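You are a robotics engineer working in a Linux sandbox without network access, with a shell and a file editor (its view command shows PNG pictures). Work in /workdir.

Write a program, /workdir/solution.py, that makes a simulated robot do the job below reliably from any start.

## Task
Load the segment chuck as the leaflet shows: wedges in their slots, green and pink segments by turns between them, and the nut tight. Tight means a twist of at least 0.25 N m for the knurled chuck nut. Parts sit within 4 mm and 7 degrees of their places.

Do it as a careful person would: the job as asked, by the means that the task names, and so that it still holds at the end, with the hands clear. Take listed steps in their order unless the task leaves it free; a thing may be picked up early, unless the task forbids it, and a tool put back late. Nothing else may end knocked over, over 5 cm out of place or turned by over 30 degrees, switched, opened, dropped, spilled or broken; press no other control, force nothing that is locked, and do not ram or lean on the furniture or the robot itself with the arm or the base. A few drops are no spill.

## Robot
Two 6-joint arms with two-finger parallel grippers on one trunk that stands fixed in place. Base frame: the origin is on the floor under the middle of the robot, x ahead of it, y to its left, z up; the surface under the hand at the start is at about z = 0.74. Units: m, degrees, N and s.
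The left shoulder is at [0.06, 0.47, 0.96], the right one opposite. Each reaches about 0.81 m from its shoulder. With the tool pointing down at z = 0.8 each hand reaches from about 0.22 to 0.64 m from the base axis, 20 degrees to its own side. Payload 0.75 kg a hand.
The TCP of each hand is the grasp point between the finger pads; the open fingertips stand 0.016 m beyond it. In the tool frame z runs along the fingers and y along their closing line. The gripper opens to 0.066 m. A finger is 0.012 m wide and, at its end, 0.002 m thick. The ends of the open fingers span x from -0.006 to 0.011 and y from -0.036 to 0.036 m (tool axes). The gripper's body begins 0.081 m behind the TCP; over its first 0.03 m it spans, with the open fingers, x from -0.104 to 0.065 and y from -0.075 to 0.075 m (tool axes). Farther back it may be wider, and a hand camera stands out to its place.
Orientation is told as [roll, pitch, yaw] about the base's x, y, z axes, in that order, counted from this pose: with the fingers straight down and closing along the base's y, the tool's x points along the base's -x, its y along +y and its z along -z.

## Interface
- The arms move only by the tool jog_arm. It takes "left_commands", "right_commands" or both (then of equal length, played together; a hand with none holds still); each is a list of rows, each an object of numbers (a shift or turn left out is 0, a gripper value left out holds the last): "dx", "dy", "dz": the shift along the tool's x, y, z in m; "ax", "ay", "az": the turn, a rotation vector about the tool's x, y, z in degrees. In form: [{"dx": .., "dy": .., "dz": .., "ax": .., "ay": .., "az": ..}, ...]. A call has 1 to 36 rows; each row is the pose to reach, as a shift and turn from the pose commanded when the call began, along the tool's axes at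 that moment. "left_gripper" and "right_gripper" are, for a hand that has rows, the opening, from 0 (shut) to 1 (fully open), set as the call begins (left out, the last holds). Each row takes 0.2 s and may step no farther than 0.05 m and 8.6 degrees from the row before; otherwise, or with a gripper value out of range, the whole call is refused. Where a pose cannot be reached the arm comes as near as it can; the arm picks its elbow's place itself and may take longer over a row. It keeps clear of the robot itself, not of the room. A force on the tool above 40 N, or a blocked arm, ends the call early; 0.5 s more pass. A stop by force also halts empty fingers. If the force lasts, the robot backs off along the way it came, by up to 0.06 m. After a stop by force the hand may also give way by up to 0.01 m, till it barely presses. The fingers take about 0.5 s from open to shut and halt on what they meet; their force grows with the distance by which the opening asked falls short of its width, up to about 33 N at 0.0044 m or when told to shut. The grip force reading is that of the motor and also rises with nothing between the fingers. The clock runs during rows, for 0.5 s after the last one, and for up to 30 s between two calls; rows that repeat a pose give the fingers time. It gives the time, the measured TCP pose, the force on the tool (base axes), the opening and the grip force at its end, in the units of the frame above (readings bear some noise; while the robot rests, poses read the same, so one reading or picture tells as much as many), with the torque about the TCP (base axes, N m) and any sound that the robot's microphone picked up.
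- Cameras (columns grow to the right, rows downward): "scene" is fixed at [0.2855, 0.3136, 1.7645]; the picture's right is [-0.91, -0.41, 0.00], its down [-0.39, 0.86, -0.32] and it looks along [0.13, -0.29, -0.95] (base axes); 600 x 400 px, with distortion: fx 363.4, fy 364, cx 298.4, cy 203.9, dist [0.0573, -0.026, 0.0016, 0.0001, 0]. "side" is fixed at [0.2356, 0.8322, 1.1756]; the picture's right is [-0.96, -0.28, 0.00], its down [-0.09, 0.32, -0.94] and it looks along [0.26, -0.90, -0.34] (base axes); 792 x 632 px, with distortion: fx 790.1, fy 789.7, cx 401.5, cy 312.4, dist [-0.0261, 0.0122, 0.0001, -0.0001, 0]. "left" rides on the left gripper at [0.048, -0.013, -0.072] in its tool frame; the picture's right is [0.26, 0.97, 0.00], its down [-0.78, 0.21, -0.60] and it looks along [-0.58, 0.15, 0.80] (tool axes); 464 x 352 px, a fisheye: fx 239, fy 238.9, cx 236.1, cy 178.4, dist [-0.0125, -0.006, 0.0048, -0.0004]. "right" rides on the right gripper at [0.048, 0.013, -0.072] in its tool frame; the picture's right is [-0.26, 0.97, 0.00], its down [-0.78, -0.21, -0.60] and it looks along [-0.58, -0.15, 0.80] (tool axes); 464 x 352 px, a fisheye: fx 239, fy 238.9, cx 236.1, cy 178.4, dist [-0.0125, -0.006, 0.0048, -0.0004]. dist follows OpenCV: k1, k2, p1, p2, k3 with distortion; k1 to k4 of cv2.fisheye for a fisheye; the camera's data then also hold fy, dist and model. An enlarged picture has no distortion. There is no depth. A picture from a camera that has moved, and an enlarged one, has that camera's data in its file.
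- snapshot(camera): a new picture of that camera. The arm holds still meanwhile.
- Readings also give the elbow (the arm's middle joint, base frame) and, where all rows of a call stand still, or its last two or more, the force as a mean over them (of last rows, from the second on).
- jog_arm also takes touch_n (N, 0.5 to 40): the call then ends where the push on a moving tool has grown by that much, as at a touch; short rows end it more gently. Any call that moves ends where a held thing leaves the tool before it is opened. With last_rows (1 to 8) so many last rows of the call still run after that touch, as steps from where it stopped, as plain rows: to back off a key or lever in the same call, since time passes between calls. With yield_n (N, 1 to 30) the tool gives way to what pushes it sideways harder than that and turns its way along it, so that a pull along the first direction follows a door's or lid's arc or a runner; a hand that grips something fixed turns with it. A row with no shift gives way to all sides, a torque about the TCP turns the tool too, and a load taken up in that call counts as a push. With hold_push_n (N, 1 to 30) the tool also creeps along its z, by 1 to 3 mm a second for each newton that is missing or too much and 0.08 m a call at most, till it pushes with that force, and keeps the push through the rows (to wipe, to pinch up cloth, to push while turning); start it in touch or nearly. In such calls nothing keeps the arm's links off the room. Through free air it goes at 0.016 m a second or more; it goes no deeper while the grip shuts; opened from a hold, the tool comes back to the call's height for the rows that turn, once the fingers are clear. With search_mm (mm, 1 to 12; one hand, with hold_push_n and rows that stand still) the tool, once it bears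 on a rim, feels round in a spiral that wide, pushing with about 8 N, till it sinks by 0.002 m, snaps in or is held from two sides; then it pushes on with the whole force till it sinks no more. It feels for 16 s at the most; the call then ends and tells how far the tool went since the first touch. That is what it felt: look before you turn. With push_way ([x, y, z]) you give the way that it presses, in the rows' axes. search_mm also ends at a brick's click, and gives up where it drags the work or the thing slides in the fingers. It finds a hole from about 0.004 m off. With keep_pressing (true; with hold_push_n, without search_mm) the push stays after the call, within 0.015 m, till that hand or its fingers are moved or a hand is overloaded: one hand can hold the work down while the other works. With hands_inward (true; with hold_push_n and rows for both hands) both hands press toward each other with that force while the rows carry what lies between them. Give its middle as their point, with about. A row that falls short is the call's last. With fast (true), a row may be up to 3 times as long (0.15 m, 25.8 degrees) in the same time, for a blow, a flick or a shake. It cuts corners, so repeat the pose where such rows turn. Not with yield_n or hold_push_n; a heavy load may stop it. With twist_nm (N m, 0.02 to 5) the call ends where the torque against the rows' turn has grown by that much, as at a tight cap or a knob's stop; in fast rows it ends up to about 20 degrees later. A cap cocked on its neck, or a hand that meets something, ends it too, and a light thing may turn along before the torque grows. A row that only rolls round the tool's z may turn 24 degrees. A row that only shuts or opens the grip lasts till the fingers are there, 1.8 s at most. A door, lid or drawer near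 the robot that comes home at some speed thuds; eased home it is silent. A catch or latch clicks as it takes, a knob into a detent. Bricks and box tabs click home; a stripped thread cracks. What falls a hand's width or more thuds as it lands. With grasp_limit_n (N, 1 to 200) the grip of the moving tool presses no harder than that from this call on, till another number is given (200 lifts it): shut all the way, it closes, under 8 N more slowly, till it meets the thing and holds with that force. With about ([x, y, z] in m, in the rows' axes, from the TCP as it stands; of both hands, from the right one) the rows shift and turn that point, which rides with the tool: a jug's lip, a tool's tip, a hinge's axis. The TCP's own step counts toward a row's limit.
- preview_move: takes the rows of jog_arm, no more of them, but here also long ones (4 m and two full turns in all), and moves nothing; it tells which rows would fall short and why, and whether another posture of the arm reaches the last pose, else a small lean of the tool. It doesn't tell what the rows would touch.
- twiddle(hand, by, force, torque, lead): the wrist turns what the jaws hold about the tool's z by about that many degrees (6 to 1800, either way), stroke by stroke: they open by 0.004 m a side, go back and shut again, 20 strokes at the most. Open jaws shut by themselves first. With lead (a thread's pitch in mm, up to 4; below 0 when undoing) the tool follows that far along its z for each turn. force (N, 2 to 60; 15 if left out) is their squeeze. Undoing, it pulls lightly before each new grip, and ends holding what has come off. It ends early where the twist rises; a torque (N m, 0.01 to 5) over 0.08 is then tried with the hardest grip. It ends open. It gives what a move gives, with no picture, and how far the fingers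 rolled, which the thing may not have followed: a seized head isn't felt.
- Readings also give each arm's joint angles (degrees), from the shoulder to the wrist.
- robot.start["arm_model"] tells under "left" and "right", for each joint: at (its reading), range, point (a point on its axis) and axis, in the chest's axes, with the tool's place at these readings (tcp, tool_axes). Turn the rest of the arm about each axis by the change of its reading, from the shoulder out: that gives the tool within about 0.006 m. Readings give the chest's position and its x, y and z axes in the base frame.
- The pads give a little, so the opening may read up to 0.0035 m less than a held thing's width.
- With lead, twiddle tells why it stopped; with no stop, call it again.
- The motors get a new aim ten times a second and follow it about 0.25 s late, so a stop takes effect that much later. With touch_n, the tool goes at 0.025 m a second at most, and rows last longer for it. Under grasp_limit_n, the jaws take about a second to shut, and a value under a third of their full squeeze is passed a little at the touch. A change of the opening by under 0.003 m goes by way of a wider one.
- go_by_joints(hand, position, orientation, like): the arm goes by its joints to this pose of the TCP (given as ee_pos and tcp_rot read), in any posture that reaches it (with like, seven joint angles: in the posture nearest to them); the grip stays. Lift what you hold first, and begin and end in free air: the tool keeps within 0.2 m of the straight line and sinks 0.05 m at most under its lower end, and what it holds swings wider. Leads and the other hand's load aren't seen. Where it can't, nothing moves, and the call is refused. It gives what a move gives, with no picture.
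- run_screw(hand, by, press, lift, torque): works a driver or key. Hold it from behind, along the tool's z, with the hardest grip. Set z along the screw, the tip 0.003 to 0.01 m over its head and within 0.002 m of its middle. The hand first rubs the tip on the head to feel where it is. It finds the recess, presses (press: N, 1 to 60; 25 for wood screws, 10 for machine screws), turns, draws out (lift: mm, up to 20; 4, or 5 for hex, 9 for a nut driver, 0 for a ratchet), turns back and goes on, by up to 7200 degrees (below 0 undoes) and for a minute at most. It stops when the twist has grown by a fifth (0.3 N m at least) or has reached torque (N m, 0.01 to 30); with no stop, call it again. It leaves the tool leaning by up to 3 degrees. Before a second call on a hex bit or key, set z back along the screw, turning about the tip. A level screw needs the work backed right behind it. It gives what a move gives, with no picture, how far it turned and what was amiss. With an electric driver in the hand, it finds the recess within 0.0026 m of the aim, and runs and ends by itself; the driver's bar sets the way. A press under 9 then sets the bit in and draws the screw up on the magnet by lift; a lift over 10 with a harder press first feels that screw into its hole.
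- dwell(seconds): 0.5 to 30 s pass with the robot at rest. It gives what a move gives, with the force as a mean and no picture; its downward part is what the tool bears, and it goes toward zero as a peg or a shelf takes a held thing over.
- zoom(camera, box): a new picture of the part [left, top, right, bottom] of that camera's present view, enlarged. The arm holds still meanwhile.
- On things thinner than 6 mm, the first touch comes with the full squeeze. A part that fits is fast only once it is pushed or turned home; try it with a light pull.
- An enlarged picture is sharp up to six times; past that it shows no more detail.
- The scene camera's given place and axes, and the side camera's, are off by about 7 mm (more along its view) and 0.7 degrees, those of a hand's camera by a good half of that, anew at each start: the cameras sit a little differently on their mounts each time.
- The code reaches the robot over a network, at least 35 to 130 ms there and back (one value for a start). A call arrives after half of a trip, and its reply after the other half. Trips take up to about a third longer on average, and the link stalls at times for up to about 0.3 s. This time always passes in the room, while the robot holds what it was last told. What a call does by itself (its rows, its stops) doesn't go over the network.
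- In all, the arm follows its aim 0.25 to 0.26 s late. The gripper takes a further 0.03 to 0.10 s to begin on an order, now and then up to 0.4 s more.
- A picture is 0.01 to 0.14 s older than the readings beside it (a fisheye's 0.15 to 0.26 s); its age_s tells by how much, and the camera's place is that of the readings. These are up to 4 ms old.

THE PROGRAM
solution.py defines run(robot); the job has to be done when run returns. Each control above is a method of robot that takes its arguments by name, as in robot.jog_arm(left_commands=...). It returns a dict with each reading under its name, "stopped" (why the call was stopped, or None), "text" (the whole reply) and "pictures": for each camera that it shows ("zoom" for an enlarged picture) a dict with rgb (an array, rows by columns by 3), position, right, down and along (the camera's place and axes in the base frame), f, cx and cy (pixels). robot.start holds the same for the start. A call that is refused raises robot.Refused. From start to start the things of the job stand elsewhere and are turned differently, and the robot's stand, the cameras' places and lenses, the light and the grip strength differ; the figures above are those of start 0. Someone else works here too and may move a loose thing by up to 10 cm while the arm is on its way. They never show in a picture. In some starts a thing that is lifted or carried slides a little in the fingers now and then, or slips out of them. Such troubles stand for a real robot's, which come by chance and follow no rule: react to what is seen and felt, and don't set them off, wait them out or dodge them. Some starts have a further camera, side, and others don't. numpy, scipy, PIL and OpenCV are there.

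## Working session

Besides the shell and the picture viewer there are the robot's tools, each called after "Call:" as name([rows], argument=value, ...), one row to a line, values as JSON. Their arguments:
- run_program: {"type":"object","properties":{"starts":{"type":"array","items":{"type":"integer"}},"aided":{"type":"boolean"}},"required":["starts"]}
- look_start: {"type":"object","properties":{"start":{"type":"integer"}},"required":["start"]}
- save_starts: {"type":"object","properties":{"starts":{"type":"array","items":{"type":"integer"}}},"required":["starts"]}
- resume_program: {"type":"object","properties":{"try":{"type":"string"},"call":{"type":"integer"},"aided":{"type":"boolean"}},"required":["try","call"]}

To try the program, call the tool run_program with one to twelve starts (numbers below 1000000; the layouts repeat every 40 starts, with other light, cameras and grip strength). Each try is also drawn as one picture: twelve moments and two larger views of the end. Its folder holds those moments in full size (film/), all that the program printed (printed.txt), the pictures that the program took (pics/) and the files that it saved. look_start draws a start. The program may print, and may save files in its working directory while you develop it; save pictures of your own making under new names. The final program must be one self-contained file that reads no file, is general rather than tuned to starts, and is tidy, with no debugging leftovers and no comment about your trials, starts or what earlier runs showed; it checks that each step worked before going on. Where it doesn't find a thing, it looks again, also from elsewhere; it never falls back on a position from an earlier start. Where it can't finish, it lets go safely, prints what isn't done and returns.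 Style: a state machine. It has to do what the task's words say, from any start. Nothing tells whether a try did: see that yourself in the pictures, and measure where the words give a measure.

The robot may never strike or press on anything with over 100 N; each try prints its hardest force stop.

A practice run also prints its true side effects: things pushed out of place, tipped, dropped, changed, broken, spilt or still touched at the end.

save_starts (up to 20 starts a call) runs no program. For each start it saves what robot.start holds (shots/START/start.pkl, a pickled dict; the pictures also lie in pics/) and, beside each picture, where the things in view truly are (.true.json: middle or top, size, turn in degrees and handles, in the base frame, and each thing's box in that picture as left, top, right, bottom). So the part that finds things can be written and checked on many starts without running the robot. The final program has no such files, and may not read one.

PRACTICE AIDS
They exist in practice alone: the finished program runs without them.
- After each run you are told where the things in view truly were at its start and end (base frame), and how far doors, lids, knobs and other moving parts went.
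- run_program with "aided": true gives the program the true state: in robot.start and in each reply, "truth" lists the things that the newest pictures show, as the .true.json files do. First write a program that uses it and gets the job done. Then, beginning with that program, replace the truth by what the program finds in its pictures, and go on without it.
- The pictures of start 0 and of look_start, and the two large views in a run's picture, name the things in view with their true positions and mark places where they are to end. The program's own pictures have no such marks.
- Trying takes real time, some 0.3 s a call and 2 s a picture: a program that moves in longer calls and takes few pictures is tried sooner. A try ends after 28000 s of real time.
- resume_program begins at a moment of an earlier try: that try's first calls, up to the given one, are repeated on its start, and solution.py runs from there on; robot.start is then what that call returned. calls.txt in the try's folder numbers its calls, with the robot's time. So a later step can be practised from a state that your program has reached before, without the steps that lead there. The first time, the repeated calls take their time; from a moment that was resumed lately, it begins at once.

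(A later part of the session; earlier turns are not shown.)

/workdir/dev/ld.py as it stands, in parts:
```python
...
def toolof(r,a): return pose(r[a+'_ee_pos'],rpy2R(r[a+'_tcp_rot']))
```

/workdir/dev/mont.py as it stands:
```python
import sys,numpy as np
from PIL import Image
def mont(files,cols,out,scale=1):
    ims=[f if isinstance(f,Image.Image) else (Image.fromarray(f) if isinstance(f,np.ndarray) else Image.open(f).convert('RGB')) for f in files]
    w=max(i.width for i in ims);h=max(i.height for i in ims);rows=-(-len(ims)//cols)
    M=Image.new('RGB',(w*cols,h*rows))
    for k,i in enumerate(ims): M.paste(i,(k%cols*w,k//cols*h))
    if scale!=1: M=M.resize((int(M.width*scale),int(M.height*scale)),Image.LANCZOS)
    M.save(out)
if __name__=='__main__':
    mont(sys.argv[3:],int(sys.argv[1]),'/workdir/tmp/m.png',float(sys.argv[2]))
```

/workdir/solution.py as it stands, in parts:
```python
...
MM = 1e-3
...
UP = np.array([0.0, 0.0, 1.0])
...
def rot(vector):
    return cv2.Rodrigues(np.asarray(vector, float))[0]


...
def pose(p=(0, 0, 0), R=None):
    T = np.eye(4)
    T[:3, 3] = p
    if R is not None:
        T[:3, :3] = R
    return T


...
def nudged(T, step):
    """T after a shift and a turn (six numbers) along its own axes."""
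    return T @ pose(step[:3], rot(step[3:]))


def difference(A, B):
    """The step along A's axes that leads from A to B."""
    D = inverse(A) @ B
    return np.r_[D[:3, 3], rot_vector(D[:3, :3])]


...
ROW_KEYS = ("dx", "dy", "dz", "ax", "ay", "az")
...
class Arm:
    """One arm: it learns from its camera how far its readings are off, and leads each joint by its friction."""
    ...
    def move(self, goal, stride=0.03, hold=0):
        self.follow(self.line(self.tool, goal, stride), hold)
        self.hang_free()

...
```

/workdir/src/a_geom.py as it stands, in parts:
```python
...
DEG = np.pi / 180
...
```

```bash
cd /workdir/dev && cat > t.py <<'E'
from ld import *
O=pickle.load(open('/workdir/tmp/arm.pkl','rb'));k=np.r_[[1e3]*3,[57.3]*3]
for s in (24,16):
  R=[r for r in O if r['s']==s and r['tag'] in('small','dwell') and r['a']=='right']
  for r in R: print(r['tag'][0],round(r['t'],1),'cmd',(r['qc']-R[0]['qc'])/DEG,'e',(r['qc']-r['qi'])/DEG,'p',(r['T'][:3,3]-R[0]['T'][:3,3])*1e3)
E
python3 t.py
```

```text
s 49.2 cmd [0. 0. 0. 0. 0. 0.] e [ 0.29 -0.02  0.15  0.05 -0.73  0.29] p [0. 0. 0.]
s 50.2 cmd [ 0.47  0.01 -0.02 -0.1   0.01  0.51] e [ 0.37  0.03  0.07  0.03 -0.6   0.38] p [-2.4  2.3  0.1]
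s 51.3 cmd [ 0.93  0.02 -0.04 -0.19  0.02  1.02] e [ 0.36  0.03  0.07  0.04 -0.6   0.27] p [-5.4  5.   0.1]
s 52.3 cmd [ 0.47  0.01 -0.02 -0.1   0.01  0.51] e [-0.11 -0.02  0.18  0.12 -0.66 -0.13] p [-5.3  5.2  0.2]
s 53.4 cmd [0. 0. 0. 0. 0. 0.] e [-0.44 -0.06  0.23  0.25 -0.58 -0.24] p [-4.   4.7  0.2]
s 54.4 cmd [-0.47 -0.    0.01  0.1  -0.   -0.51] e [-0.38 -0.09  0.33  0.26 -0.64 -0.29] p [-0.4  1.9  0.4]
s 55.5 cmd [-0.93 -0.    0.    0.19 -0.   -1.02] e [-0.39 -0.09  0.27  0.27 -0.58 -0.29] p [ 2.5 -0.8  0.1]
s 56.5 cmd [-1.4   0.01 -0.02  0.29  0.01 -1.53] e [-0.46 -0.05  0.26  0.29 -0.61 -0.37] p [ 5.  -3.1  0.4]
s 57.5 cmd [-0.93 -0.    0.    0.19 -0.   -1.02] e [ 0.01 -0.07  0.3   0.19 -0.63  0.15] p [ 5.1 -3.1  0.4]
s 58.6 cmd [-0.47 -0.    0.01  0.1  -0.   -0.51] e [ 0.29 -0.12  0.31  0.07 -0.58  0.18] p [ 3.8 -1.8  0. ]
s 59.6 cmd [-0.47  0.75 -1.33  0.1   0.58 -0.51] e [ 0.26  0.27 -0.16  0.08 -0.51  0.15] p [5.2 0.1 1.1]
s 60.7 cmd [-0.47  1.52 -2.69  0.1   1.17 -0.51] e [ 0.26  0.14 -0.08  0.08 -0.46  0.15] p [8.1 3.4 0.4]
s 61.7 cmd [-0.47  2.29 -4.08  0.1   1.78 -0.51] e [ 0.25  0.13 -0.16  0.08 -0.48  0.14] p [10.4  6.1 -0.1]
s 62.8 cmd [-0.47  1.52 -2.69  0.1   1.17 -0.51] e [ 0.24 -0.67  0.86  0.06 -0.68  0.24] p [ 9.9  5.7 -2.2]
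s 63.8 cmd [-0.47  0.75 -1.33  0.1   0.58 -0.51] e [ 0.23 -1.33  0.63  0.07 -0.4   0.22] p [ 6.3  1.8 -9.3]
s 64.9 cmd [-0.47 -0.    0.01  0.1  -0.   -0.51] e [ 0.22 -1.31  0.69  0.07 -0.38  0.22] p [ 3.9 -0.8 -8.7]
s 65.9 cmd [-0.47 -0.75  1.32  0.1  -0.57 -0.51] e [ 0.24 -1.27  0.51  0.07 -0.14  0.23] p [ 1.3 -3.9 -9.1]
s 67.0 cmd [-0.47 -1.48  2.61  0.1  -1.13 -0.51] e [ 0.21 -1.25  0.54  0.07 -0.19  0.21] p [-1.5 -6.7 -8.7]
s 68.0 cmd [-0.47 -0.75  1.32  0.1  -0.57 -0.51] e [ 0.22 -0.53 -0.46  0.07 -0.01  0.21] p [-1.3 -6.5 -7.5]
s 69.0 cmd [-0.47 -0.    0.01  0.1  -0.   -0.51] e [ 0.19  0.24 -0.25  0.07 -0.19  0.18] p [ 2.4 -2.   0.5]
s 70.1 cmd [-0.47 -0.3  -0.29  0.1   0.59 -0.51] e [ 0.2  -0.08 -0.44  0.07 -0.08  0.19] p [ 1.7 -2.9  0.6]
s 71.2 cmd [-0.47 -0.6  -0.59  0.1   1.19 -0.51] e [ 0.18 -0.32 -0.41  0.08 -0.07  0.17] p [ 1.5 -2.9  2.6]
s 72.2 cmd [-0.47 -0.88 -0.91  0.1   1.79 -0.51] e [ 0.18 -0.64 -0.36  0.08 -0.1   0.17] p [ 1.3 -3.1  3.9]
s 73.2 cmd [-0.47 -0.6  -0.59  0.1   1.19 -0.51] e [ 0.18 -0.32 -0.02  0.07 -0.15  0.18] p [ 2.7 -1.6  4.6]
s 74.3 cmd [-0.47 -0.3  -0.29  0.1   0.59 -0.51] e [ 0.17 -0.03  0.24  0.08 -0.21  0.16] p [ 3.7 -0.3  4.7]
s 75.3 cmd [-0.47 -0.    0.01  0.1  -0.   -0.51] e [ 0.16  0.2   0.49  0.08 -0.19  0.15] p [4.8 1.1 4.2]
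s 76.4 cmd [-0.47  0.3   0.29  0.1  -0.59 -0.51] e [ 0.17  0.21  0.7   0.07 -0.31  0.16] p [5.4 1.6 1.4]
s 77.4 cmd [-0.47  0.62  0.56  0.1  -1.18 -0.51] e [ 0.16  0.2   0.71  0.08 -0.31  0.15] p [ 5.4  1.7 -2.7]
s 78.4 cmd [-0.47  0.3   0.29  0.1  -0.59 -0.51] e [ 0.13 -0.09  0.34  0.08 -0.05  0.11] p [ 4.1  0.7 -3.2]
s 79.5 cmd [-0.47 -0.    0.01  0.1  -0.   -0.51] e [ 0.14 -0.41  0.04  0.08 -0.13  0.13] p [ 2.6 -1.2 -3.8]
s 80.5 cmd [-0.61  0.   -0.    0.53  0.01 -2.85] e [ 0.01 -0.42  0.12  0.17 -0.2  -0.24] p [ 2.  -0.4 -3.5]
s 81.5 cmd [-0.75  0.01 -0.02  0.97  0.04 -5.19] e [-0.13 -0.42  0.13  0.26 -0.19 -0.62] p [ 1.3  0.3 -3.5]
s 82.6 cmd [-0.61  0.   -0.    0.53  0.01 -2.85] e [ 0.02 -0.46  0.2   0.07 -0.23  0.31] p [ 2.  -0.1 -3.5]
s 83.7 cmd [-0.47 -0.    0.01  0.1  -0.   -0.51] e [ 0.16 -0.44  0.2  -0.04 -0.26  0.21] p [ 2.7 -0.8 -3.3]
s 84.7 cmd [-0.33  0.   -0.   -0.34  0.01  1.83] e [ 0.27 -0.41  0.16 -0.08 -0.15  0.34] p [ 3.5 -1.2 -3.2]
s 85.7 cmd [-0.18  0.01 -0.02 -0.78  0.04  4.17] e [ 0.36 -0.36  0.08 -0.05 -0.12  0.12] p [ 4.  -2.  -3.1]
s 86.8 cmd [-0.47 -0.    0.01  0.1  -0.   -0.51] e [ 0.11 -0.35  0.04  0.03 -0.1  -0.17] p [ 2.4 -0.7 -3.2]
d 89.4 cmd [-0.47 -0.    0.01  0.1  -0.   -0.51] e [ 0.11 -0.35  0.04  0.03 -0.1  -0.17] p [ 2.4 -0.7 -3.2]
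d 92.0 cmd [-0.47 -0.    0.01  0.1  -0.   -0.51] e [ 0.1  -0.35  0.08  0.03 -0.12 -0.18] p [ 2.4 -0.6 -3.1]
d 94.6 cmd [-0.47 -0.    0.01  0.1  -0.   -0.51] e [ 0.09 -0.33  0.06  0.03 -0.13 -0.19] p [ 2.3 -0.6 -3. ]
d 97.1 cmd [-0.47 -0.    0.01  0.1  -0.   -0.51] e [ 0.09 -0.33  0.07  0.03 -0.14 -0.19] p [ 2.3 -0.6 -2.9]
s 49.5 cmd [0. 0. 0. 0. 0. 0.] e [ 0.33  0.28  0.01 -0.03 -0.58  0.15] p [0. 0. 0.]
s 50.6 cmd [ 0.43  0.01 -0.02 -0.08  0.01  0.46] e [ 0.32  0.29 -0.14 -0.16 -0.45  0.3 ] p [-3.8  2.3 -0.6]
s 51.6 cmd [ 0.87  0.03 -0.05 -0.17  0.02  0.93] e [ 0.3   0.22 -0.04 -0.16 -0.48  0.28] p [-7.1  4.9 -0.7]
s 52.6 cmd [ 0.43  0.01 -0.02 -0.08  0.01  0.46] e [-0.13  0.24 -0.05 -0.07 -0.38 -0.19] p [-7.   5.1 -0.6]
s 53.6 cmd [0. 0. 0. 0. 0. 0.] e [-0.28  0.13  0.11  0.05 -0.44 -0.28] p [-4.3  3.8 -0.8]
s 54.7 cmd [-0.43 -0.    0.01  0.08 -0.   -0.46] e [-0.3   0.15  0.08  0.05 -0.33 -0.31] p [-1.   1.9 -0.7]
s 55.7 cmd [-0.87  0.    0.    0.17 -0.   -0.93] e [-0.28  0.13  0.14  0.05 -0.36 -0.29] p [ 2.5 -0.3 -0.6]
s 56.8 cmd [-1.3   0.01 -0.02  0.25  0.01 -1.39] e [-0.27  0.09  0.17  0.05 -0.36 -0.28] p [ 6.  -2.5 -0.8]
s 57.8 cmd [-0.87  0.    0.    0.17 -0.   -0.93] e [ 0.17  0.09  0.15 -0.03 -0.34  0.19] p [ 6.  -2.6 -0.9]
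s 58.8 cmd [-0.43 -0.    0.01  0.08 -0.   -0.46] e [ 0.41  0.06  0.23 -0.15 -0.4   0.28] p [ 4.4 -1.3 -0.7]
s 59.9 cmd [-0.43  0.89 -1.64  0.08  0.75 -0.46] e [ 0.37  0.3  -0.14 -0.14 -0.26  0.24] p [ 5.8  1.4 -0.4]
s 60.9 cmd [-0.43  1.81 -3.33  0.08  1.52 -0.46] e [ 0.33  0.34 -0.19 -0.14 -0.35  0.19] p [ 7.5  4.5 -0.3]
s 61.9 cmd [-0.43  2.76 -5.08  0.08  2.32 -0.46] e [ 0.31  0.24 -0.15 -0.13 -0.29  0.18] p [ 9.8  8.1 -1. ]
s 63.0 cmd [-0.43  1.81 -3.33  0.08  1.52 -0.46] e [ 0.32 -0.66  0.91 -0.13 -0.54  0.18] p [ 9.1  7.  -4.2]
s 64.0 cmd [-0.43  0.89 -1.64  0.08  0.75 -0.46] e [ 0.32 -1.31  0.71 -0.13 -0.4   0.18] p [  6.    2.5 -11.6]
s 65.0 cmd [-0.43 -0.    0.01  0.08 -0.   -0.46] e [ 0.3  -1.26  0.6  -0.13 -0.34  0.17] p [  3.5  -0.9 -11.6]
s 66.0 cmd [-0.43 -0.88  1.61  0.08 -0.73 -0.46] e [ 0.31 -1.38  0.78 -0.13 -0.41  0.18] p [  1.6  -3.8 -11.7]
s 67.1 cmd [-0.43 -1.73  3.16  0.08 -1.43 -0.46] e [ 0.3  -1.35  0.82 -0.13 -0.47  0.17] p [ -0.7  -7.  -11.2]
s 68.1 cmd [-0.43 -0.88  1.61  0.08 -0.73 -0.46] e [ 0.3  -0.52 -0.31 -0.13 -0.17  0.17] p [-0.3 -6.4 -9.3]
s 69.2 cmd [-0.43 -0.    0.01  0.08 -0.   -0.46] e [ 0.27  0.34 -0.26 -0.13 -0.28  0.14] p [ 2.5 -1.9 -0.7]
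s 70.2 cmd [-0.43 -0.25 -0.33  0.08  0.58 -0.46] e [ 0.3   0.07 -0.37 -0.13 -0.1   0.16] p [ 2.5 -2.3  0.1]
s 71.2 cmd [-0.43 -0.5  -0.68  0.08  1.17 -0.46] e [ 0.27 -0.24 -0.29 -0.12 -0.17  0.13] p [ 2.1 -2.4  1.5]
s 72.2 cmd [-0.43 -0.73 -1.04  0.08  1.77 -0.46] e [ 0.27 -0.49 -0.29 -0.12 -0.22  0.13] p [ 1.8 -2.8  3. ]
s 73.2 cmd [-0.43 -0.5  -0.68  0.08  1.17 -0.46] e [ 0.27 -0.21  0.04 -0.12 -0.33  0.13] p [ 2.7 -1.5  3.6]
s 74.3 cmd [-0.43 -0.25 -0.33  0.08  0.58 -0.46] e [ 0.25  0.04  0.39 -0.12 -0.33  0.11] p [3.7 0.3 4. ]
s 75.3 cmd [-0.43 -0.    0.01  0.08 -0.   -0.46] e [ 0.26  0.29  0.66 -0.12 -0.35  0.12] p [4.7 1.6 4. ]
s 76.3 cmd [-0.43  0.26  0.33  0.08 -0.58 -0.46] e [ 0.24  0.31  0.83 -0.12 -0.54  0.1 ] p [4.7 1.9 1. ]
s 77.4 cmd [-0.43  0.52  0.63  0.08 -1.16 -0.46] e [ 0.24  0.24  0.69 -0.12 -0.43  0.1 ] p [ 4.5  1.6 -4.4]
s 78.4 cmd [-0.43  0.26  0.33  0.08 -0.58 -0.46] e [ 0.24 -0.04  0.32 -0.12 -0.18  0.11] p [ 3.7  0.4 -5.1]
s 79.4 cmd [-0.43 -0.    0.01  0.08 -0.   -0.46] e [ 0.22 -0.27 -0.06 -0.12 -0.17  0.08] p [ 2.3 -1.3 -5.5]
s 80.5 cmd [-0.57  0.   -0.    0.5   0.01 -2.74] e [ 0.08 -0.31  0.04  0.16 -0.33 -0.18] p [ 1.8 -1.1 -5.4]
s 81.5 cmd [-0.7   0.02 -0.03  0.91  0.04 -5.02] e [-0.05 -0.28  0.02  0.22 -0.02 -0.52] p [ 1.5  0.3 -5.1]
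s 82.5 cmd [-0.57  0.   -0.    0.5   0.01 -2.74] e [ 0.09 -0.32  0.07 -0.14 -0.26  0.36] p [ 1.3 -0.3 -5.3]
s 83.6 cmd [-0.43 -0.    0.01  0.08 -0.   -0.46] e [ 0.19 -0.29  0.06  0.07 -0.27  0.17] p [ 2.7 -1.3 -5.1]
s 84.6 cmd [-0.3   0.   -0.   -0.33  0.01  1.82] e [ 0.33 -0.26  0.03  0.13 -0.08  0.38] p [ 4.3 -1.7 -4.8]
s 85.6 cmd [-0.17  0.02 -0.03 -0.74  0.04  4.1 ] e [ 0.43 -0.31  0.13 -0.22 -0.31  0.43] p [ 4.  -2.  -4.9]
s 86.6 cmd [-0.43 -0.    0.01  0.08 -0.   -0.46] e [ 0.17 -0.33  0.19  0.26 -0.56 -0.32] p [ 2.8 -1.9 -4.9]
d 89.3 cmd [-0.43 -0.    0.01  0.08 -0.   -0.46] e [ 0.16 -0.29  0.17  0.26 -0.48 -0.34] p [ 2.8 -1.6 -4.6]
d 91.8 cmd [-0.43 -0.    0.01  0.08 -0.   -0.46] e [ 0.11 -0.32  0.28  0.27 -0.56 -0.39] p [ 2.6 -1.2 -4.3]
d 94.4 cmd [-0.43 -0.    0.01  0.08 -0.   -0.46] e [ 0.1  -0.35  0.37  0.27 -0.62 -0.4 ] p [ 2.6 -1.  -4.1]
d 97.0 cmd [-0.43 -0.    0.01  0.08 -0.   -0.46] e [ 0.09 -0.3   0.31  0.28 -0.51 -0.41] p [ 2.6 -0.8 -3.9]
```

```bash
cd /workdir && cat > dev/e5.py <<'E'
import pickle
def run(robot):
    out=[]
    A=Arm(robot,'right')
    T=pose((.36,-.1,.88),rot(UP*1.0)*(-1,1,-1))
    A.move(T)
    def jog(tag,rows,**k):
        r=robot.jog_arm(right_commands=[dict(zip(ROW_KEYS,map(float,np.array(x)*[1e-3,1e-3,1e-3,1,1,1]))) for x in rows],**k)
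        out.append((tag,np.array(rows),{a:b for a,b in r.items() if a!='pictures'}))
    d=np.array([8.,8,6,0,0,0]);e=np.array([8.,8,6,1,1,2])
    for k in range(10): jog('T1',[d*(-1)**k]*2)
    for k in range(10): jog('T6',[d*(-1)**k*s for s in (.2,.45,.7,.88,.96,1)])
    for k in range(10):
        x=e if k%2==0 else difference(nudged(pose(),e*np.r_[[MM]*3,[DEG]*3]),pose())/np.r_[[MM]*3,[DEG]*3]
        jog('R1',[x]*2)
    for k in range(5): jog('Z',[d*0]*1)
    jog('pre',[[0,6,0,0,0,0]]*2)
    for k in range(14): jog('Sy',[[0,.5,0,0,0,0]])
    jog('pre',[[-10,0,0,0,0,0]]*2)
    for k in range(14): jog('Sx',[[-.5,0,0,0,0,0]])
    jog('pre',[[0,0,10,0,0,0]]*2)
    for k in range(14): jog('Sz',[[0,0,.5,0,0,0]])
    pickle.dump(out,open('e5.pkl','wb'))
E
cat src/[a-f]_*.py dev/e5.py > solution.py
```

```text
(no output)
```

Call:
run_program(starts=[41,53])

```text
start 41: the program ran to its end; ended at 83 s after 81 calls; force stops 0; side effects: none; picture: runs/009_start41/film.png
truly, at the start (base frame, m): chuck body middle [0.411, 0.049, 0.787], turned -140.0 degrees; brass wedge middle [0.537, -0.132, 0.755], turned -158.0 degrees; coarse grinding segment middle [0.528, 0.222, 0.782], turned -90.0 degrees; brass wedge middle [0.522, -0.195, 0.755], turned 5.0 degrees; fine grinding segment middle [0.395, 0.255, 0.782], turned -167.0 degrees; brass wedge middle [0.595, -0.293, 0.755], turned -13.0 degrees; coarse grinding segment middle [0.529, 0.29, 0.782], turned 180.0 degrees; brass wedge middle [0.411, -0.134, 0.755], turned -1.0 degrees; fine grinding segment middle [0.293, 0.243, 0.782], turned 167.0 degrees; brass wedge middle [0.373, -0.208, 0.755], turned -68.0 degrees; coarse grinding segment middle [0.522, 0.392, 0.782], turned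 -153.0 degrees; brass wedge middle [0.467, -0.29, 0.755], turned -148.0 degrees; fine grinding segment middle [0.423, 0.382, 0.782], turned -167.0 degrees; clamp plate middle [0.3, 0.425, 0.753], turned -27.0 degrees; thrust collar middle [0.469, -0.385, 0.744], turned -14.0 degrees; knurled chuck nut middle [0.271, -0.228, 0.749], turned 66.0 degrees
truly, at the end (base frame, m): chuck body middle [0.411, 0.049, 0.787], turned -140.0 degrees; brass wedge middle [0.537, -0.132, 0.755], turned -158.0 degrees; coarse grinding segment middle [0.528, 0.222, 0.782], turned -90.0 degrees; brass wedge middle [0.522, -0.195, 0.755], turned 5.0 degrees; fine grinding segment middle [0.395, 0.255, 0.782], turned -167.0 degrees; brass wedge middle [0.595, -0.293, 0.755], turned -13.0 degrees; coarse grinding segment middle [0.529, 0.29, 0.782], turned 180.0 degrees; brass wedge middle [0.411, -0.134, 0.755], turned -1.0 degrees; fine grinding segment middle [0.293, 0.243, 0.782], turned 167.0 degrees; brass wedge middle [0.373, -0.208, 0.755], turned -68.0 degrees; coarse grinding segment middle [0.522, 0.392, 0.782], turned -153.0 degrees; brass wedge middle [0.467, -0.29, 0.755], turned -148.0 degrees; fine grinding segment middle [0.423, 0.382, 0.782], turned -167.0 degrees; clamp plate middle [0.3, 0.425, 0.753], turned -27.0 degrees; thrust collar middle [0.469, -0.385, 0.744], turned -14.0 degrees; knurled chuck nut middle [0.271, -0.228, 0.749], turned 66.0 degrees

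start 53: the program ran to its end; ended at 79 s after 81 calls; force stops 0; side effects: none; picture: runs/009_start53/film.png
truly, at the start (base frame, m): chuck body middle [0.435, 0.004, 0.787], turned 168.0 degrees; brass wedge middle [0.484, -0.206, 0.755], turned -3.0 degrees; coarse grinding segment middle [0.535, 0.192, 0.782], turned -159.0 degrees; brass wedge middle [0.525, -0.29, 0.755], turned -25.0 degrees; fine grinding segment middle [0.392, 0.214, 0.782], turned 148.0 degrees; brass wedge middle [0.594, -0.357, 0.755], turned 24.0 degrees; coarse grinding segment middle [0.62, 0.281, 0.782], turned -169.0 degrees; brass wedge middle [0.313, -0.179, 0.755], turned 6.0 degrees; fine grinding segment middle [0.457, 0.301, 0.782], turned 7.0 degrees; brass wedge middle [0.449, -0.283, 0.755], turned -50.0 degrees; coarse grinding segment middle [0.621, 0.37, 0.782], turned -164.0 degrees; brass wedge middle [0.374, -0.24, 0.755], turned 30.0 degrees; fine grinding segment middle [0.405, 0.428, 0.782], turned 176.0 degrees; clamp plate middle [0.277, 0.328, 0.753], turned -108.0 degrees; thrust collar middle [0.571, -0.189, 0.744], turned -178.0 degrees; knurled chuck nut middle [0.339, -0.35, 0.749], turned 79.0 degrees
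truly, at the end (base frame, m): chuck body middle [0.435, 0.004, 0.787], turned 168.0 degrees; brass wedge middle [0.484, -0.206, 0.755], turned -3.0 degrees; coarse grinding segment middle [0.535, 0.192, 0.782], turned -159.0 degrees; brass wedge middle [0.525, -0.29, 0.755], turned -25.0 degrees; fine grinding segment middle [0.392, 0.214, 0.782], turned 148.0 degrees; brass wedge middle [0.594, -0.357, 0.755], turned 24.0 degrees; coarse grinding segment middle [0.62, 0.281, 0.782], turned -169.0 degrees; brass wedge middle [0.313, -0.179, 0.755], turned 6.0 degrees; fine grinding segment middle [0.457, 0.301, 0.782], turned 7.0 degrees; brass wedge middle [0.449, -0.283, 0.755], turned -50.0 degrees; coarse grinding segment middle [0.621, 0.37, 0.782], turned -164.0 degrees; brass wedge middle [0.374, -0.24, 0.755], turned 30.0 degrees; fine grinding segment middle [0.405, 0.428, 0.782], turned 176.0 degrees; clamp plate middle [0.277, 0.328, 0.753], turned -108.0 degrees; thrust collar middle [0.571, -0.189, 0.744], turned -178.0 degrees; knurled chuck nut middle [0.339, -0.35, 0.749], turned 79.0 degrees
```

```bash
cd /workdir/dev && cat > t.py <<'E'
from ld import *
for s in (41,):
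    O=pickle.load(open(f'/workdir/runs/009_start{s}/e5.pkl','rb'))
    T0=toolof(O[0][2],'right');c=np.zeros(6);t=0
    for tag,rows,r in O:
        c=c+rows[-1]
        print(tag,f"{r['t']-t:.1f}",'cmd',c[:3].round(1),'read',difference(T0,toolof(r,'right'))*np.r_[[1e3]*3,[57.3]*3],np.delete(r['right_joint angles'],2));t=r['t']
E
python3 t.py
```

```text
T1 4.9 cmd [8. 8. 6.] read [-0.  0.  0. -0.  0.  0.] [51.1 29.3 85.4  0.2 65.7 -6.2]
T1 1.0 cmd [0. 0. 0.] read [-5.53 -2.56 -9.84 -0.   -0.2   0.1 ] [50.9 29.4 83.1  0.2 67.7 -6.4]
T1 1.0 cmd [8. 8. 6.] read [ 0.79  0.31  1.61 -0.    0.3   0.  ] [51.2 29.4 85.5  0.2 65.7 -6.3]
T1 1.0 cmd [0. 0. 0.] read [-5.   -3.38 -8.94 -0.   -0.2   0.1 ] [50.8 29.4 83.3  0.2 67.5 -6.5]
T1 1.0 cmd [8. 8. 6.] read [-0.1   0.77  0.5  -0.    0.1   0.  ] [51.2 29.4 85.2  0.2 65.9 -6.2]
T1 1.0 cmd [0. 0. 0.] read [ -5.69  -2.81 -10.24  -0.    -0.2    0.1 ] [50.9 29.4 82.9  0.2 67.8 -6.4]
T1 1.1 cmd [8. 8. 6.] read [ 0.1   0.16  1.   -0.    0.2   0.  ] [51.1 29.4 85.3  0.2 65.9 -6.3]
T1 1.0 cmd [0. 0. 0.] read [ -6.06  -2.45 -10.54  -0.    -0.2    0.1 ] [50.9 29.5 82.8  0.2 67.9 -6.4]
T1 1.0 cmd [8. 8. 6.] read [ 0.13  0.39  1.3  -0.    0.3   0.  ] [51.2 29.5 85.2  0.2 65.9 -6.2]
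T1 1.0 cmd [0. 0. 0.] read [-5.5  -3.06 -9.54 -0.   -0.1   0.1 ] [50.8 29.5 83.   0.2 67.8 -6.5]
T6 1.8 cmd [8. 8. 6.] read [1.25 0.48 2.51 0.   0.4  0.  ] [51.2 29.5 85.5  0.2 65.7 -6.2]
T6 1.8 cmd [0. 0. 0.] read [-5.45 -2.61 -9.24 -0.   -0.2   0.1 ] [50.9 29.5 83.1  0.2 67.6 -6.4]
T6 1.8 cmd [8. 8. 6.] read [-0.11 -0.53  1.2  -0.    0.1   0.1 ] [51.1 29.5 85.2  0.2 65.8 -6.3]
T6 1.9 cmd [0. 0. 0.] read [-6.38 -2.38 -8.44 -0.   -0.2   0.1 ] [50.9 29.7 82.9  0.2 67.6 -6.4]
T6 1.8 cmd [8. 8. 6.] read [ 0.57 -0.03  3.2  -0.1   0.5   0.  ] [51.1 29.6 85.3  0.2 65.8 -6.3]
T6 1.8 cmd [0. 0. 0.] read [-4.97 -2.22 -7.73 -0.    0.1   0.1 ] [50.9 29.6 83.1  0.2 67.7 -6.4]
T6 1.8 cmd [8. 8. 6.] read [-0.62  0.15  1.9  -0.    0.2   0.1 ] [51.2 29.6 85.2  0.2 65.8 -6.2]
T6 1.8 cmd [0. 0. 0.] read [-5.09 -2.97 -7.74 -0.   -0.    0.1 ] [50.8 29.6 83.1  0.2 67.6 -6.5]
T6 1.8 cmd [8. 8. 6.] read [-0.1   0.05  2.1  -0.    0.3   0.  ] [51.1 29.6 85.2  0.2 65.8 -6.2]
T6 1.9 cmd [0. 0. 0.] read [-5.21 -2.78 -7.94 -0.   -0.    0.1 ] [50.9 29.6 83.1  0.2 67.6 -6.5]
R1 1.0 cmd [8. 8. 6.] read [-0.43  0.06 -2.4   0.87  0.81  2.1 ] [51.5 29.6 84.2 -0.8 67.2 -3.5]
R1 1.0 cmd [-0.2  0.2 -0. ] read [-5.21 -3.72 -9.14  0.3   0.1   0.1 ] [50.9 29.6 82.8 -0.2 68.  -6.3]
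R1 1.0 cmd [7.8 8.2 6. ] read [-0.99  0.3  -3.2   1.18  0.81  1.99] [51.7 29.6 84.1 -1.1 67.4 -3.2]
R1 1.0 cmd [-0.3  0.4 -0. ] read [-4.55 -4.16 -6.64  0.1  -0.    0.1 ] [50.7 29.6 83.3  0.1 67.4 -6.6]
R1 1.0 cmd [7.7 8.4 6. ] read [ 0.15 -0.33 -1.3   0.97  0.91  2.  ] [51.5 29.6 84.4 -0.9 67.1 -3.5]
R1 1.0 cmd [-0.5  0.5 -0. ] read [-4.03 -4.27 -5.24  0.4   0.    0.1 ] [50.9 29.6 83.6 -0.3 67.1 -6.3]
R1 1.0 cmd [7.5 8.5 6. ] read [ 0.71 -0.93 -0.6   0.97  0.91  2.  ] [51.4 29.6 84.6 -0.9 67.  -3.5]
R1 1.1 cmd [-0.7  0.7 -0. ] read [-4.97 -3.89 -7.24  0.5   0.    0.  ] [50.9 29.6 83.2 -0.3 67.5 -6.3]
R1 1.0 cmd [7.3 8.7 6. ] read [ 1.07 -0.92 -0.9   0.97  1.01  1.89] [51.4 29.6 84.5 -0.9 67.2 -3.6]
R1 1.0 cmd [-0.9  0.9 -0. ] read [-4.61 -3.88 -7.54 -0.1   0.1   0.  ] [50.7 29.6 83.2  0.2 67.7 -6.8]
Z 0.8 cmd [-0.9  0.9 -0. ] read [-4.75 -3.91 -7.64 -0.1   0.1   0.  ] [50.7 29.6 83.1  0.2 67.7 -6.8]
Z 0.8 cmd [-0.9  0.9 -0. ] read [-4.8  -4.   -7.74 -0.1   0.1   0.  ] [50.7 29.6 83.1  0.2 67.7 -6.8]
Z 0.8 cmd [-0.9  0.9 -0. ] read [-4.66 -3.96 -7.94 -0.1   0.1   0.  ] [50.7 29.7 83.1  0.2 67.8 -6.8]
Z 0.8 cmd [-0.9  0.9 -0. ] read [-4.8  -3.99 -8.04 -0.1   0.1   0.  ] [50.7 29.7 83.   0.2 67.8 -6.8]
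Z 0.8 cmd [-0.9  0.9 -0. ] read [-4.97 -3.89 -8.24 -0.1   0.1   0.  ] [50.7 29.7 83.   0.2 67.8 -6.8]
pre 1.1 cmd [-0.9  6.9 -0. ] read [-5.06 -1.81 -8.43 -0.1   0.1  -0.1 ] [50.9 29.7 83.   0.2 67.8 -6.6]
Sy 0.7 cmd [-0.9  7.4 -0. ] read [-5.21 -1.12 -8.43 -0.1   0.1  -0.1 ] [51.  29.7 83.   0.2 67.8 -6.6]
Sy 0.9 cmd [-0.9  7.9 -0. ] read [-5.6  -0.98 -8.43 -0.1   0.   -0.1 ] [51.1 29.7 82.9  0.2 67.8 -6.5]
Sy 0.8 cmd [-0.9  8.4 -0. ] read [-5.74 -0.65 -8.43 -0.1   0.   -0.1 ] [51.1 29.7 82.9  0.2 67.8 -6.4]
Sy 0.8 cmd [-0.9  8.9 -0. ] read [-6.2   0.12 -8.23 -0.1  -0.1  -0.1 ] [51.2 29.7 82.9  0.2 67.6 -6.4]
Sy 0.8 cmd [-0.9  9.4 -0. ] read [-6.29  0.53 -8.23 -0.1  -0.1  -0.1 ] [51.2 29.7 82.9  0.2 67.6 -6.3]
Sy 0.8 cmd [-0.9  9.9 -0. ] read [-6.42  1.8  -8.13 -0.1  -0.1  -0.1 ] [51.4 29.7 82.9  0.2 67.6 -6.1]
Sy 0.8 cmd [-0.9 10.4 -0. ] read [-6.54  2.   -8.13 -0.1  -0.1  -0.1 ] [51.4 29.7 82.9  0.2 67.6 -6.1]
Sy 0.8 cmd [-0.9 10.9 -0. ] read [-6.48  2.08 -8.13 -0.1  -0.1  -0.1 ] [51.4 29.7 82.9  0.3 67.6 -6.1]
Sy 0.8 cmd [-0.9 11.4 -0. ] read [-6.68  2.33 -8.03 -0.1  -0.2  -0.1 ] [51.5 29.7 82.9  0.3 67.6 -6.1]
Sy 0.8 cmd [-0.9 11.9 -0. ] read [-6.85  2.43 -8.03 -0.1  -0.2  -0.1 ] [51.5 29.7 82.9  0.3 67.6 -6. ]
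Sy 0.8 cmd [-0.9 12.4 -0. ] read [-6.86  2.79 -7.93 -0.1  -0.2  -0.1 ] [51.5 29.7 82.9  0.3 67.6 -6. ]
Sy 0.9 cmd [-0.9 12.9 -0. ] read [-6.8   2.88 -7.93 -0.1  -0.2  -0.1 ] [51.5 29.7 82.9  0.3 67.6 -6. ]
Sy 0.8 cmd [-0.9 13.4 -0. ] read [-6.78  4.76 -7.92 -0.1  -0.1  -0.1 ] [51.7 29.7 82.9  0.3 67.7 -5.8]
Sy 0.8 cmd [-0.9 13.9 -0. ] read [-6.87  4.82 -7.92 -0.1  -0.1  -0.1 ] [51.7 29.7 82.9  0.3 67.7 -5.8]
pre 1.0 cmd [-10.9  13.9  -0. ] read [-15.05   5.21  -9.76  -0.1   -0.1   -0.1 ] [51.9 31.  80.3  0.3 68.9 -5.7]
Sx 0.8 cmd [-11.4  13.9  -0. ] read [-15.18   5.18  -9.86  -0.1   -0.2   -0.1 ] [51.9 31.  80.2  0.3 68.9 -5.7]
Sx 0.8 cmd [-11.9  13.9  -0. ] read [-16.21   5.24  -9.07  -0.1   -0.1   -0.1 ] [51.9 31.3 80.   0.3 69.  -5.7]
Sx 0.8 cmd [-12.4  13.9  -0. ] read [-17.1    4.98  -9.07  -0.1   -0.1   -0.1 ] [51.9 31.5 79.6  0.3 69.2 -5.6]
Sx 0.8 cmd [-12.9  13.9  -0. ] read [-17.16   5.62  -9.27  -0.1   -0.1   -0.1 ] [52.  31.5 79.5  0.3 69.2 -5.6]
Sx 0.8 cmd [-13.4  13.9  -0. ] read [-18.11   5.63  -9.48  -0.1   -0.1   -0.1 ] [52.  31.7 79.2  0.3 69.4 -5.6]
Sx 0.8 cmd [-13.9  13.9  -0. ] read [-18.27   5.74  -9.48  -0.1   -0.1   -0.1 ] [52.  31.7 79.1  0.3 69.4 -5.6]
Sx 0.8 cmd [-14.4  13.9  -0. ] read [-18.44   5.84  -9.08  -0.1   -0.1   -0.1 ] [52.  31.8 79.1  0.3 69.4 -5.6]
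Sx 0.8 cmd [-14.9  13.9  -0. ] read [-18.61   5.95  -9.18  -0.1   -0.1   -0.1 ] [52.  31.8 79.1  0.3 69.4 -5.6]
Sx 0.8 cmd [-15.4  13.9  -0. ] read [-19.72   5.71  -8.78  -0.1   -0.1   -0.1 ] [52.  32.  78.8  0.3 69.5 -5.5]
Sx 0.8 cmd [-15.9  13.9  -0. ] read [-19.8    5.76  -8.78  -0.1   -0.1   -0.1 ] [52.  32.  78.8  0.3 69.5 -5.5]
Sx 0.8 cmd [-16.4  13.9  -0. ] read [-19.89   5.82  -8.88  -0.1   -0.1   -0.1 ] [52.  32.  78.7  0.3 69.5 -5.5]
Sx 0.8 cmd [-16.9  13.9  -0. ] read [-20.88   5.74  -8.99  -0.1   -0.1   -0.1 ] [52.  32.2 78.4  0.3 69.7 -5.5]
Sx 0.9 cmd [-17.4  13.9  -0. ] read [-21.02   5.71  -8.99  -0.1   -0.1   -0.1 ] [52.  32.2 78.3  0.3 69.7 -5.5]
Sx 0.8 cmd [-17.9  13.9  -0. ] read [-21.19   5.82  -9.09  -0.1   -0.1   -0.1 ] [52.  32.3 78.2  0.3 69.7 -5.5]
pre 1.0 cmd [-17.9  13.9  10. ] read [-24.6    5.72  -3.11  -0.    -0.7   -0.1 ] [52.1 33.  78.2  0.3 68.5 -5.5]
Sz 0.8 cmd [-17.9  13.9  10.5] read [-24.61   5.71  -2.41  -0.    -0.6   -0.1 ] [52.1 33.  78.2  0.3 68.5 -5.5]
Sz 0.8 cmd [-17.9  13.9  11. ] read [-24.83   5.74  -2.31  -0.    -0.6   -0.1 ] [52.1 33.1 78.3  0.3 68.4 -5.5]
Sz 0.8 cmd [-17.9  13.9  11.5] read [-24.21   5.79   0.69  -0.1   -0.3   -0.1 ] [52.1 33.4 78.3  0.3 68.4 -5.5]
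Sz 0.8 cmd [-17.9  13.9  12. ] read [-24.82   5.95   0.79   0.    -0.5   -0.1 ] [52.1 33.4 78.3  0.3 68.2 -5.5]
Sz 0.8 cmd [-17.9  13.9  12.5] read [-24.58   5.78   1.79   0.    -0.4   -0.1 ] [52.1 33.5 78.3  0.3 68.2 -5.5]
Sz 0.8 cmd [-17.9  13.9  13. ] read [-24.58   5.78   1.89   0.    -0.4   -0.1 ] [52.1 33.6 78.3  0.3 68.2 -5.5]
Sz 0.8 cmd [-17.9  13.9  13.5] read [-24.88   5.86   2.19   0.    -0.5   -0.1 ] [52.1 33.6 78.3  0.3 68.1 -5.5]
Sz 0.8 cmd [-17.9  13.9  14. ] read [-24.88   5.86   2.29   0.    -0.4   -0.1 ] [52.1 33.6 78.3  0.3 68.1 -5.5]
Sz 0.8 cmd [-17.9  13.9  14.5] read [-25.08   6.1    2.49   0.    -0.4   -0.1 ] [52.1 33.6 78.3  0.3 68.1 -5.5]
Sz 0.8 cmd [-17.9  13.9  15. ] read [-25.72   6.04   2.59  -0.    -0.6   -0.1 ] [52.1 33.6 78.3  0.3 67.9 -5.5]
Sz 0.9 cmd [-17.9  13.9  15.5] read [-25.56   5.93   3.59  -0.    -0.7   -0.1 ] [52.1 33.6 78.4  0.3 67.6 -5.5]
Sz 0.8 cmd [-17.9  13.9  16. ] read [-25.4    6.18   4.39  -0.    -0.6   -0.1 ] [52.1 33.7 78.5  0.3 67.6 -5.5]
Sz 0.8 cmd [-17.9  13.9  16.5] read [-25.4    6.18   4.59  -0.    -0.6   -0.1 ] [52.1 33.7 78.5  0.3 67.6 -5.5]
Sz 0.8 cmd [-17.9  13.9  17. ] read [-25.35   6.26   4.69   0.    -0.5   -0.1 ] [52.1 33.7 78.5  0.3 67.6 -5.5]
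```

```bash
cd /workdir
for s in 41 63; do echo "#### $s"; grep -n "==" runs/007_start$s/out.txt | head -24 | cut -c1-150; done; awk '/== drag/{c++} c==1' runs/007_start41/out.txt | head -16 | cut -c1-200;  awk '/== drag/{c++} c==1' runs/007_start53/out.txt | head -12 | cut -c1-200
```

```text
#### 41
1:== survey t=0 c0 
5:== calibrate t=11.9 c12 
22:== plan t=52.1 c29 
23:== take t=52.1 c29 ('left', 'chuck', array([0.41, 0.05]), None, 'lean', 8, 'w', 0.012, 'cost', np.float64(0.2))
41:== drag t=87.3 c48 
46:== survey t=98.2 c54 
50:== plan t=107.7 c58 
51:== take t=107.7 c58 ('left', 'chuck', array([0.4 , 0.04]), None, 'lean', 8, 'w', 0.012, 'cost', np.float64(0.2))
69:== drag t=137.5 c77 
74:== survey t=148.3 c83 
78:== plan t=157.8 c87 
79:== take t=157.8 c87 ('left', 'chuck', array([0.4 , 0.04]), None, 'lean', 8, 'w', 0.012, 'cost', np.float64(0.2))
98:== recover t=186.8 c105 
99:== survey t=186.8 c105 
103:== plan t=197.1 c109 
104:== take t=197.1 c109 ('left', 'chuck', array([0.4 , 0.04]), None, 'lean', 8, 'w', 0.012, 'cost', np.float64(0.2))
122:== drag t=227.6 c128 
127:== survey t=238.4 c134 
131:== plan t=247.8 c138 
132:== take t=247.8 c138 ('right', 'wedge', array([ 0.47, -0.29]), ('slot', 0), 'lean', 0, 'w', np.float64(0.022), 'cost', np.float64(1.0))
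153:== seat t=280.0 c160 
191:== plan t=331.5 c198 
192:== take t=331.5 c198 ('right', 'wedge', array([ 0.41, -0.14]), ('slot', 1), 'lean', 0, 'w', np.float64(0.022), 'cost', np.float64(1.1))
211:== seat t=358.6 c218 
#### 63
1:== survey t=0 c0 
5:== calibrate t=11.0 c12 
19:== plan t=48.7 c26 
20:== take t=48.7 c26 ('right', 'chuck', array([ 0.55, -0.06]), None, 'lean', 16, 'w', 0.012, 'cost', np.float64(1.0))
37:== drag t=77.7 c44 
40:== recover t=79.5 c45 
41:== survey t=81.1 c46 
44:== plan t=90.3 c49 
45:== take t=90.3 c49 ('right', 'chuck', array([ 0.55, -0.06]), None, 'lean', 16, 'w', 0.012, 'cost', np.float64(1.1))
64:== drag t=121.5 c69 
67:== recover t=123.3 c70 
68:== survey t=125.3 c71 
71:== plan t=134.6 c74 
72:== take t=134.6 c74 ('right', 'chuck', array([ 0.55, -0.06]), None, 'lean', 24, 'w', 0.012, 'cost', np.float64(1.1))
91:== drag t=165.2 c94 
94:== recover t=166.9 c95 
95:== survey t=168.6 c96 
98:== plan t=177.9 c99 
99:== take t=177.9 c99 ('right', 'wedge', array([ 0.6 , -0.34]), ('slot', 5), 'lean', 0, 'w', np.float64(0.022), 'cost', np.float64(1.4))
120:== seat t=213.9 c122 
261:== set_down t=399.4 c263 
274:== plan t=425.1 c278 
275:== take t=425.1 c278 ('right', 'wedge', array([ 0.36, -0.12]), ('slot', 5), 'lean', 0, 'w', np.float64(0.022), 'cost', np.float64(1.2))
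289:== seat t=444.0 c293 
== drag t=87.3 c48 
    mv c49 7r to [411.4  49.2  62.1] err [22.9 13.8  0. ] dq [-2.9 -0.9  1.7  0.5 -0.9 -3.1] eq [ 2.5   0.35 -0.66  0.9  -0.2   0.35] F [14.3, -5.3, 0.1] g 11.5
    mv c50 10r to [397.5  44.4  62.3] err [55.3 36.   0.1] dq [-8.4 -1.1  2.2  0.1 -0.7 -6.8] eq [ 6.23  0.16 -0.29  2.41 -0.23  0.07] F [20.4, 1.0, -0.5] g 11.5
    mv c53 5r to [398.2  44.1  69. ] err [ 1.1 -0.8  0.6] dq [-0.  -0.6 -0.2 -0.   0.8  0. ] eq [ 0.02  0.05 -0.2   0.06 -0.06 -0.01] F [0.1, -0.7, -3.0] g 30.6
    mv c54 8r to [397.5  44.2 138.9] err [-0.9  0.1 -0.4] dq [ 0.  -5.6 -4.1 -0.1  9.7  0.2] eq [-0.03  0.04 -0.02 -0.12  0.2  -0.11] F [-1.1, 0.2, -1.9] g 30.6
== survey t=98.2 c54 
    mv c56 36r to [229.5 638.4 274.8] err [-0.3 -2.  -5.8] dq [ 96.6 -59.2  50.2  -0.8  17.5  -8. ] eq [ 0.95  0.24  0.93 -1.48 -0.59  1.36] F [-1.9, -1.7, -1.5] g 30.6
    mv c57 2r to [ 228.1 -639.8  358.8] err [-1.7  0.4  3.3] dq [ 0.1 -0.3  0.2 -0.2 -0.7  0.1] eq [-0.17 -0.71 -0.06 -0.08 -0.03  0.  ] F [0.7, -2.2, 1.5] g 66.0
  chuck [0.397, 0.044, 0.787] -140.0
== plan t=107.7 c58 
== take t=107.7 c58 ('left', 'chuck', array([0.4 , 0.04]), None, 'lean', 8, 'w', 0.012, 'cost', np.float64(0.2))
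    mv c59 2r to [ 230.5 -640.9  354.6] err [ 0.7 -0.7 -4.2] dq [ 0.2  0.8 -0.6  0.1  0.7 -0. ] eq [-0.1   0.67  0.26  0.14 -0.02  0.09] F [-2.1, 1.3, -2.3] g 66.0
    mv c60 26r to [398.3  44.6 262. ] err [  0.6   1.5 -12.8] dq [-97.5  56.8 -73.5   1.7   8.1  -2.8] eq [-0.1   1.51 -0.34  0.67  0.87 -0.16] F [-4.1, 6.2, -2.8] g 30.6
  look 9 c62 l  cam [ 0.5  1.  -0.2  0.  -0.3  0.1] ch0.86/692 gr0.94/169 we0.90/52 0.1s
    mv c63 10r to [397.9  41.1 120.8] err [ 0.3 -2.1  2.2] dq [  0.    2.5  23.8  -0.4 -28.2  -0.4] eq [-0.1  -0.1  -0.21 -0.05 -0.17 -0.12] F [1.3, -1.1, 2.1] g 30.6
  look 10 c64 l  cam [-0.6 -3.   0.7  0.  -0.2  0.3] ch0.79/545 we0.92/73 gr0.86/51 nu0.83/132 0.2s
== drag t=80.6 c47 
    mv c48 8r to [427.3  -7.3  60. ] err [21.6 -7.3  0.2] dq [ 2.4 -4.3  8.5  0.1 -4.6  1.4] eq [-2.    0.37 -0.51 -0.   -1.64  0.02] F [17.9, 15.1, -7.4] g 11.4
    mv c49 10r to [402.2 -18.3  60.6] err [ 48.1 -25.5   0.9] dq [ 7.  -5.2 10.1 -0.4 -3.9  4.2] eq [-5.06  0.02 -0.07 -1.43 -1.89  0.17] F [20.9, 7.7, -5.7] g 11.7
    mv c50 10r to [360.3  -8.3  60.8] err [ 62.6 -33.7   1.2] dq [11.7 -2.5  4.9 -0.  -1.6  6.8] eq [-6.86 -0.32  0.33 -2.35 -0.91  0.49] F [19.4, -1.1, -2.3] g 11.7
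    mv c53 5r to [360.6  -9.1  66.7] err [0.7 0.7 0.3] dq [ 0.  -0.6 -0.1 -0.1  0.8  0.2] eq [-0.02 -0.03  0.07  0.06 -0.38 -0.14] F [1.9, 1.9, -2.0] g 29.6
    mv c54 8r to [359.7  -9.8 136.9] err [-0.9 -0.8  0.1] dq [ 0.  -6.3 -3.4 -1.3  9.6  1.9] eq [ 0.08 -0.07  0.04 -0.22  0.28  0.3 ] F [1.1, 1.0, -1.3] g 29.6
== survey t=94.1 c54 
    mv c56 37r to [ 231.3 -638.5  274.5] err [ 1.5  1.5 -6.2] dq [-101.4  -54.6   40.7   -7.8   28.3 -145.4] eq [-0.48  0.69  0.63  1.21 -0.56 -0.57] F [-1.3, 2.3, -0.2] g 29.6
  chuck [0.36, -0.005, 0.787] 166.0
== plan t=102.7 c57 
== take t=102.7 c57 ('right', 'wedge', array([ 0.45, -0.28]), ('slot', 1), 'lean', 0, 'w', np.float64(0.022), 'cost', np.float64(0.9))
    mv c59 37r to [ 447.4 -283.3  270.1] err [-1.6 -0.3 -4.3] dq [  72.4   34.2  -38.6   -1.2    3.6 -102.5] eq [ 0.37  0.45  0.2  -0.68  0.34 -0.11] F [-3.1, -2.0, -0.9] g 29.6
```

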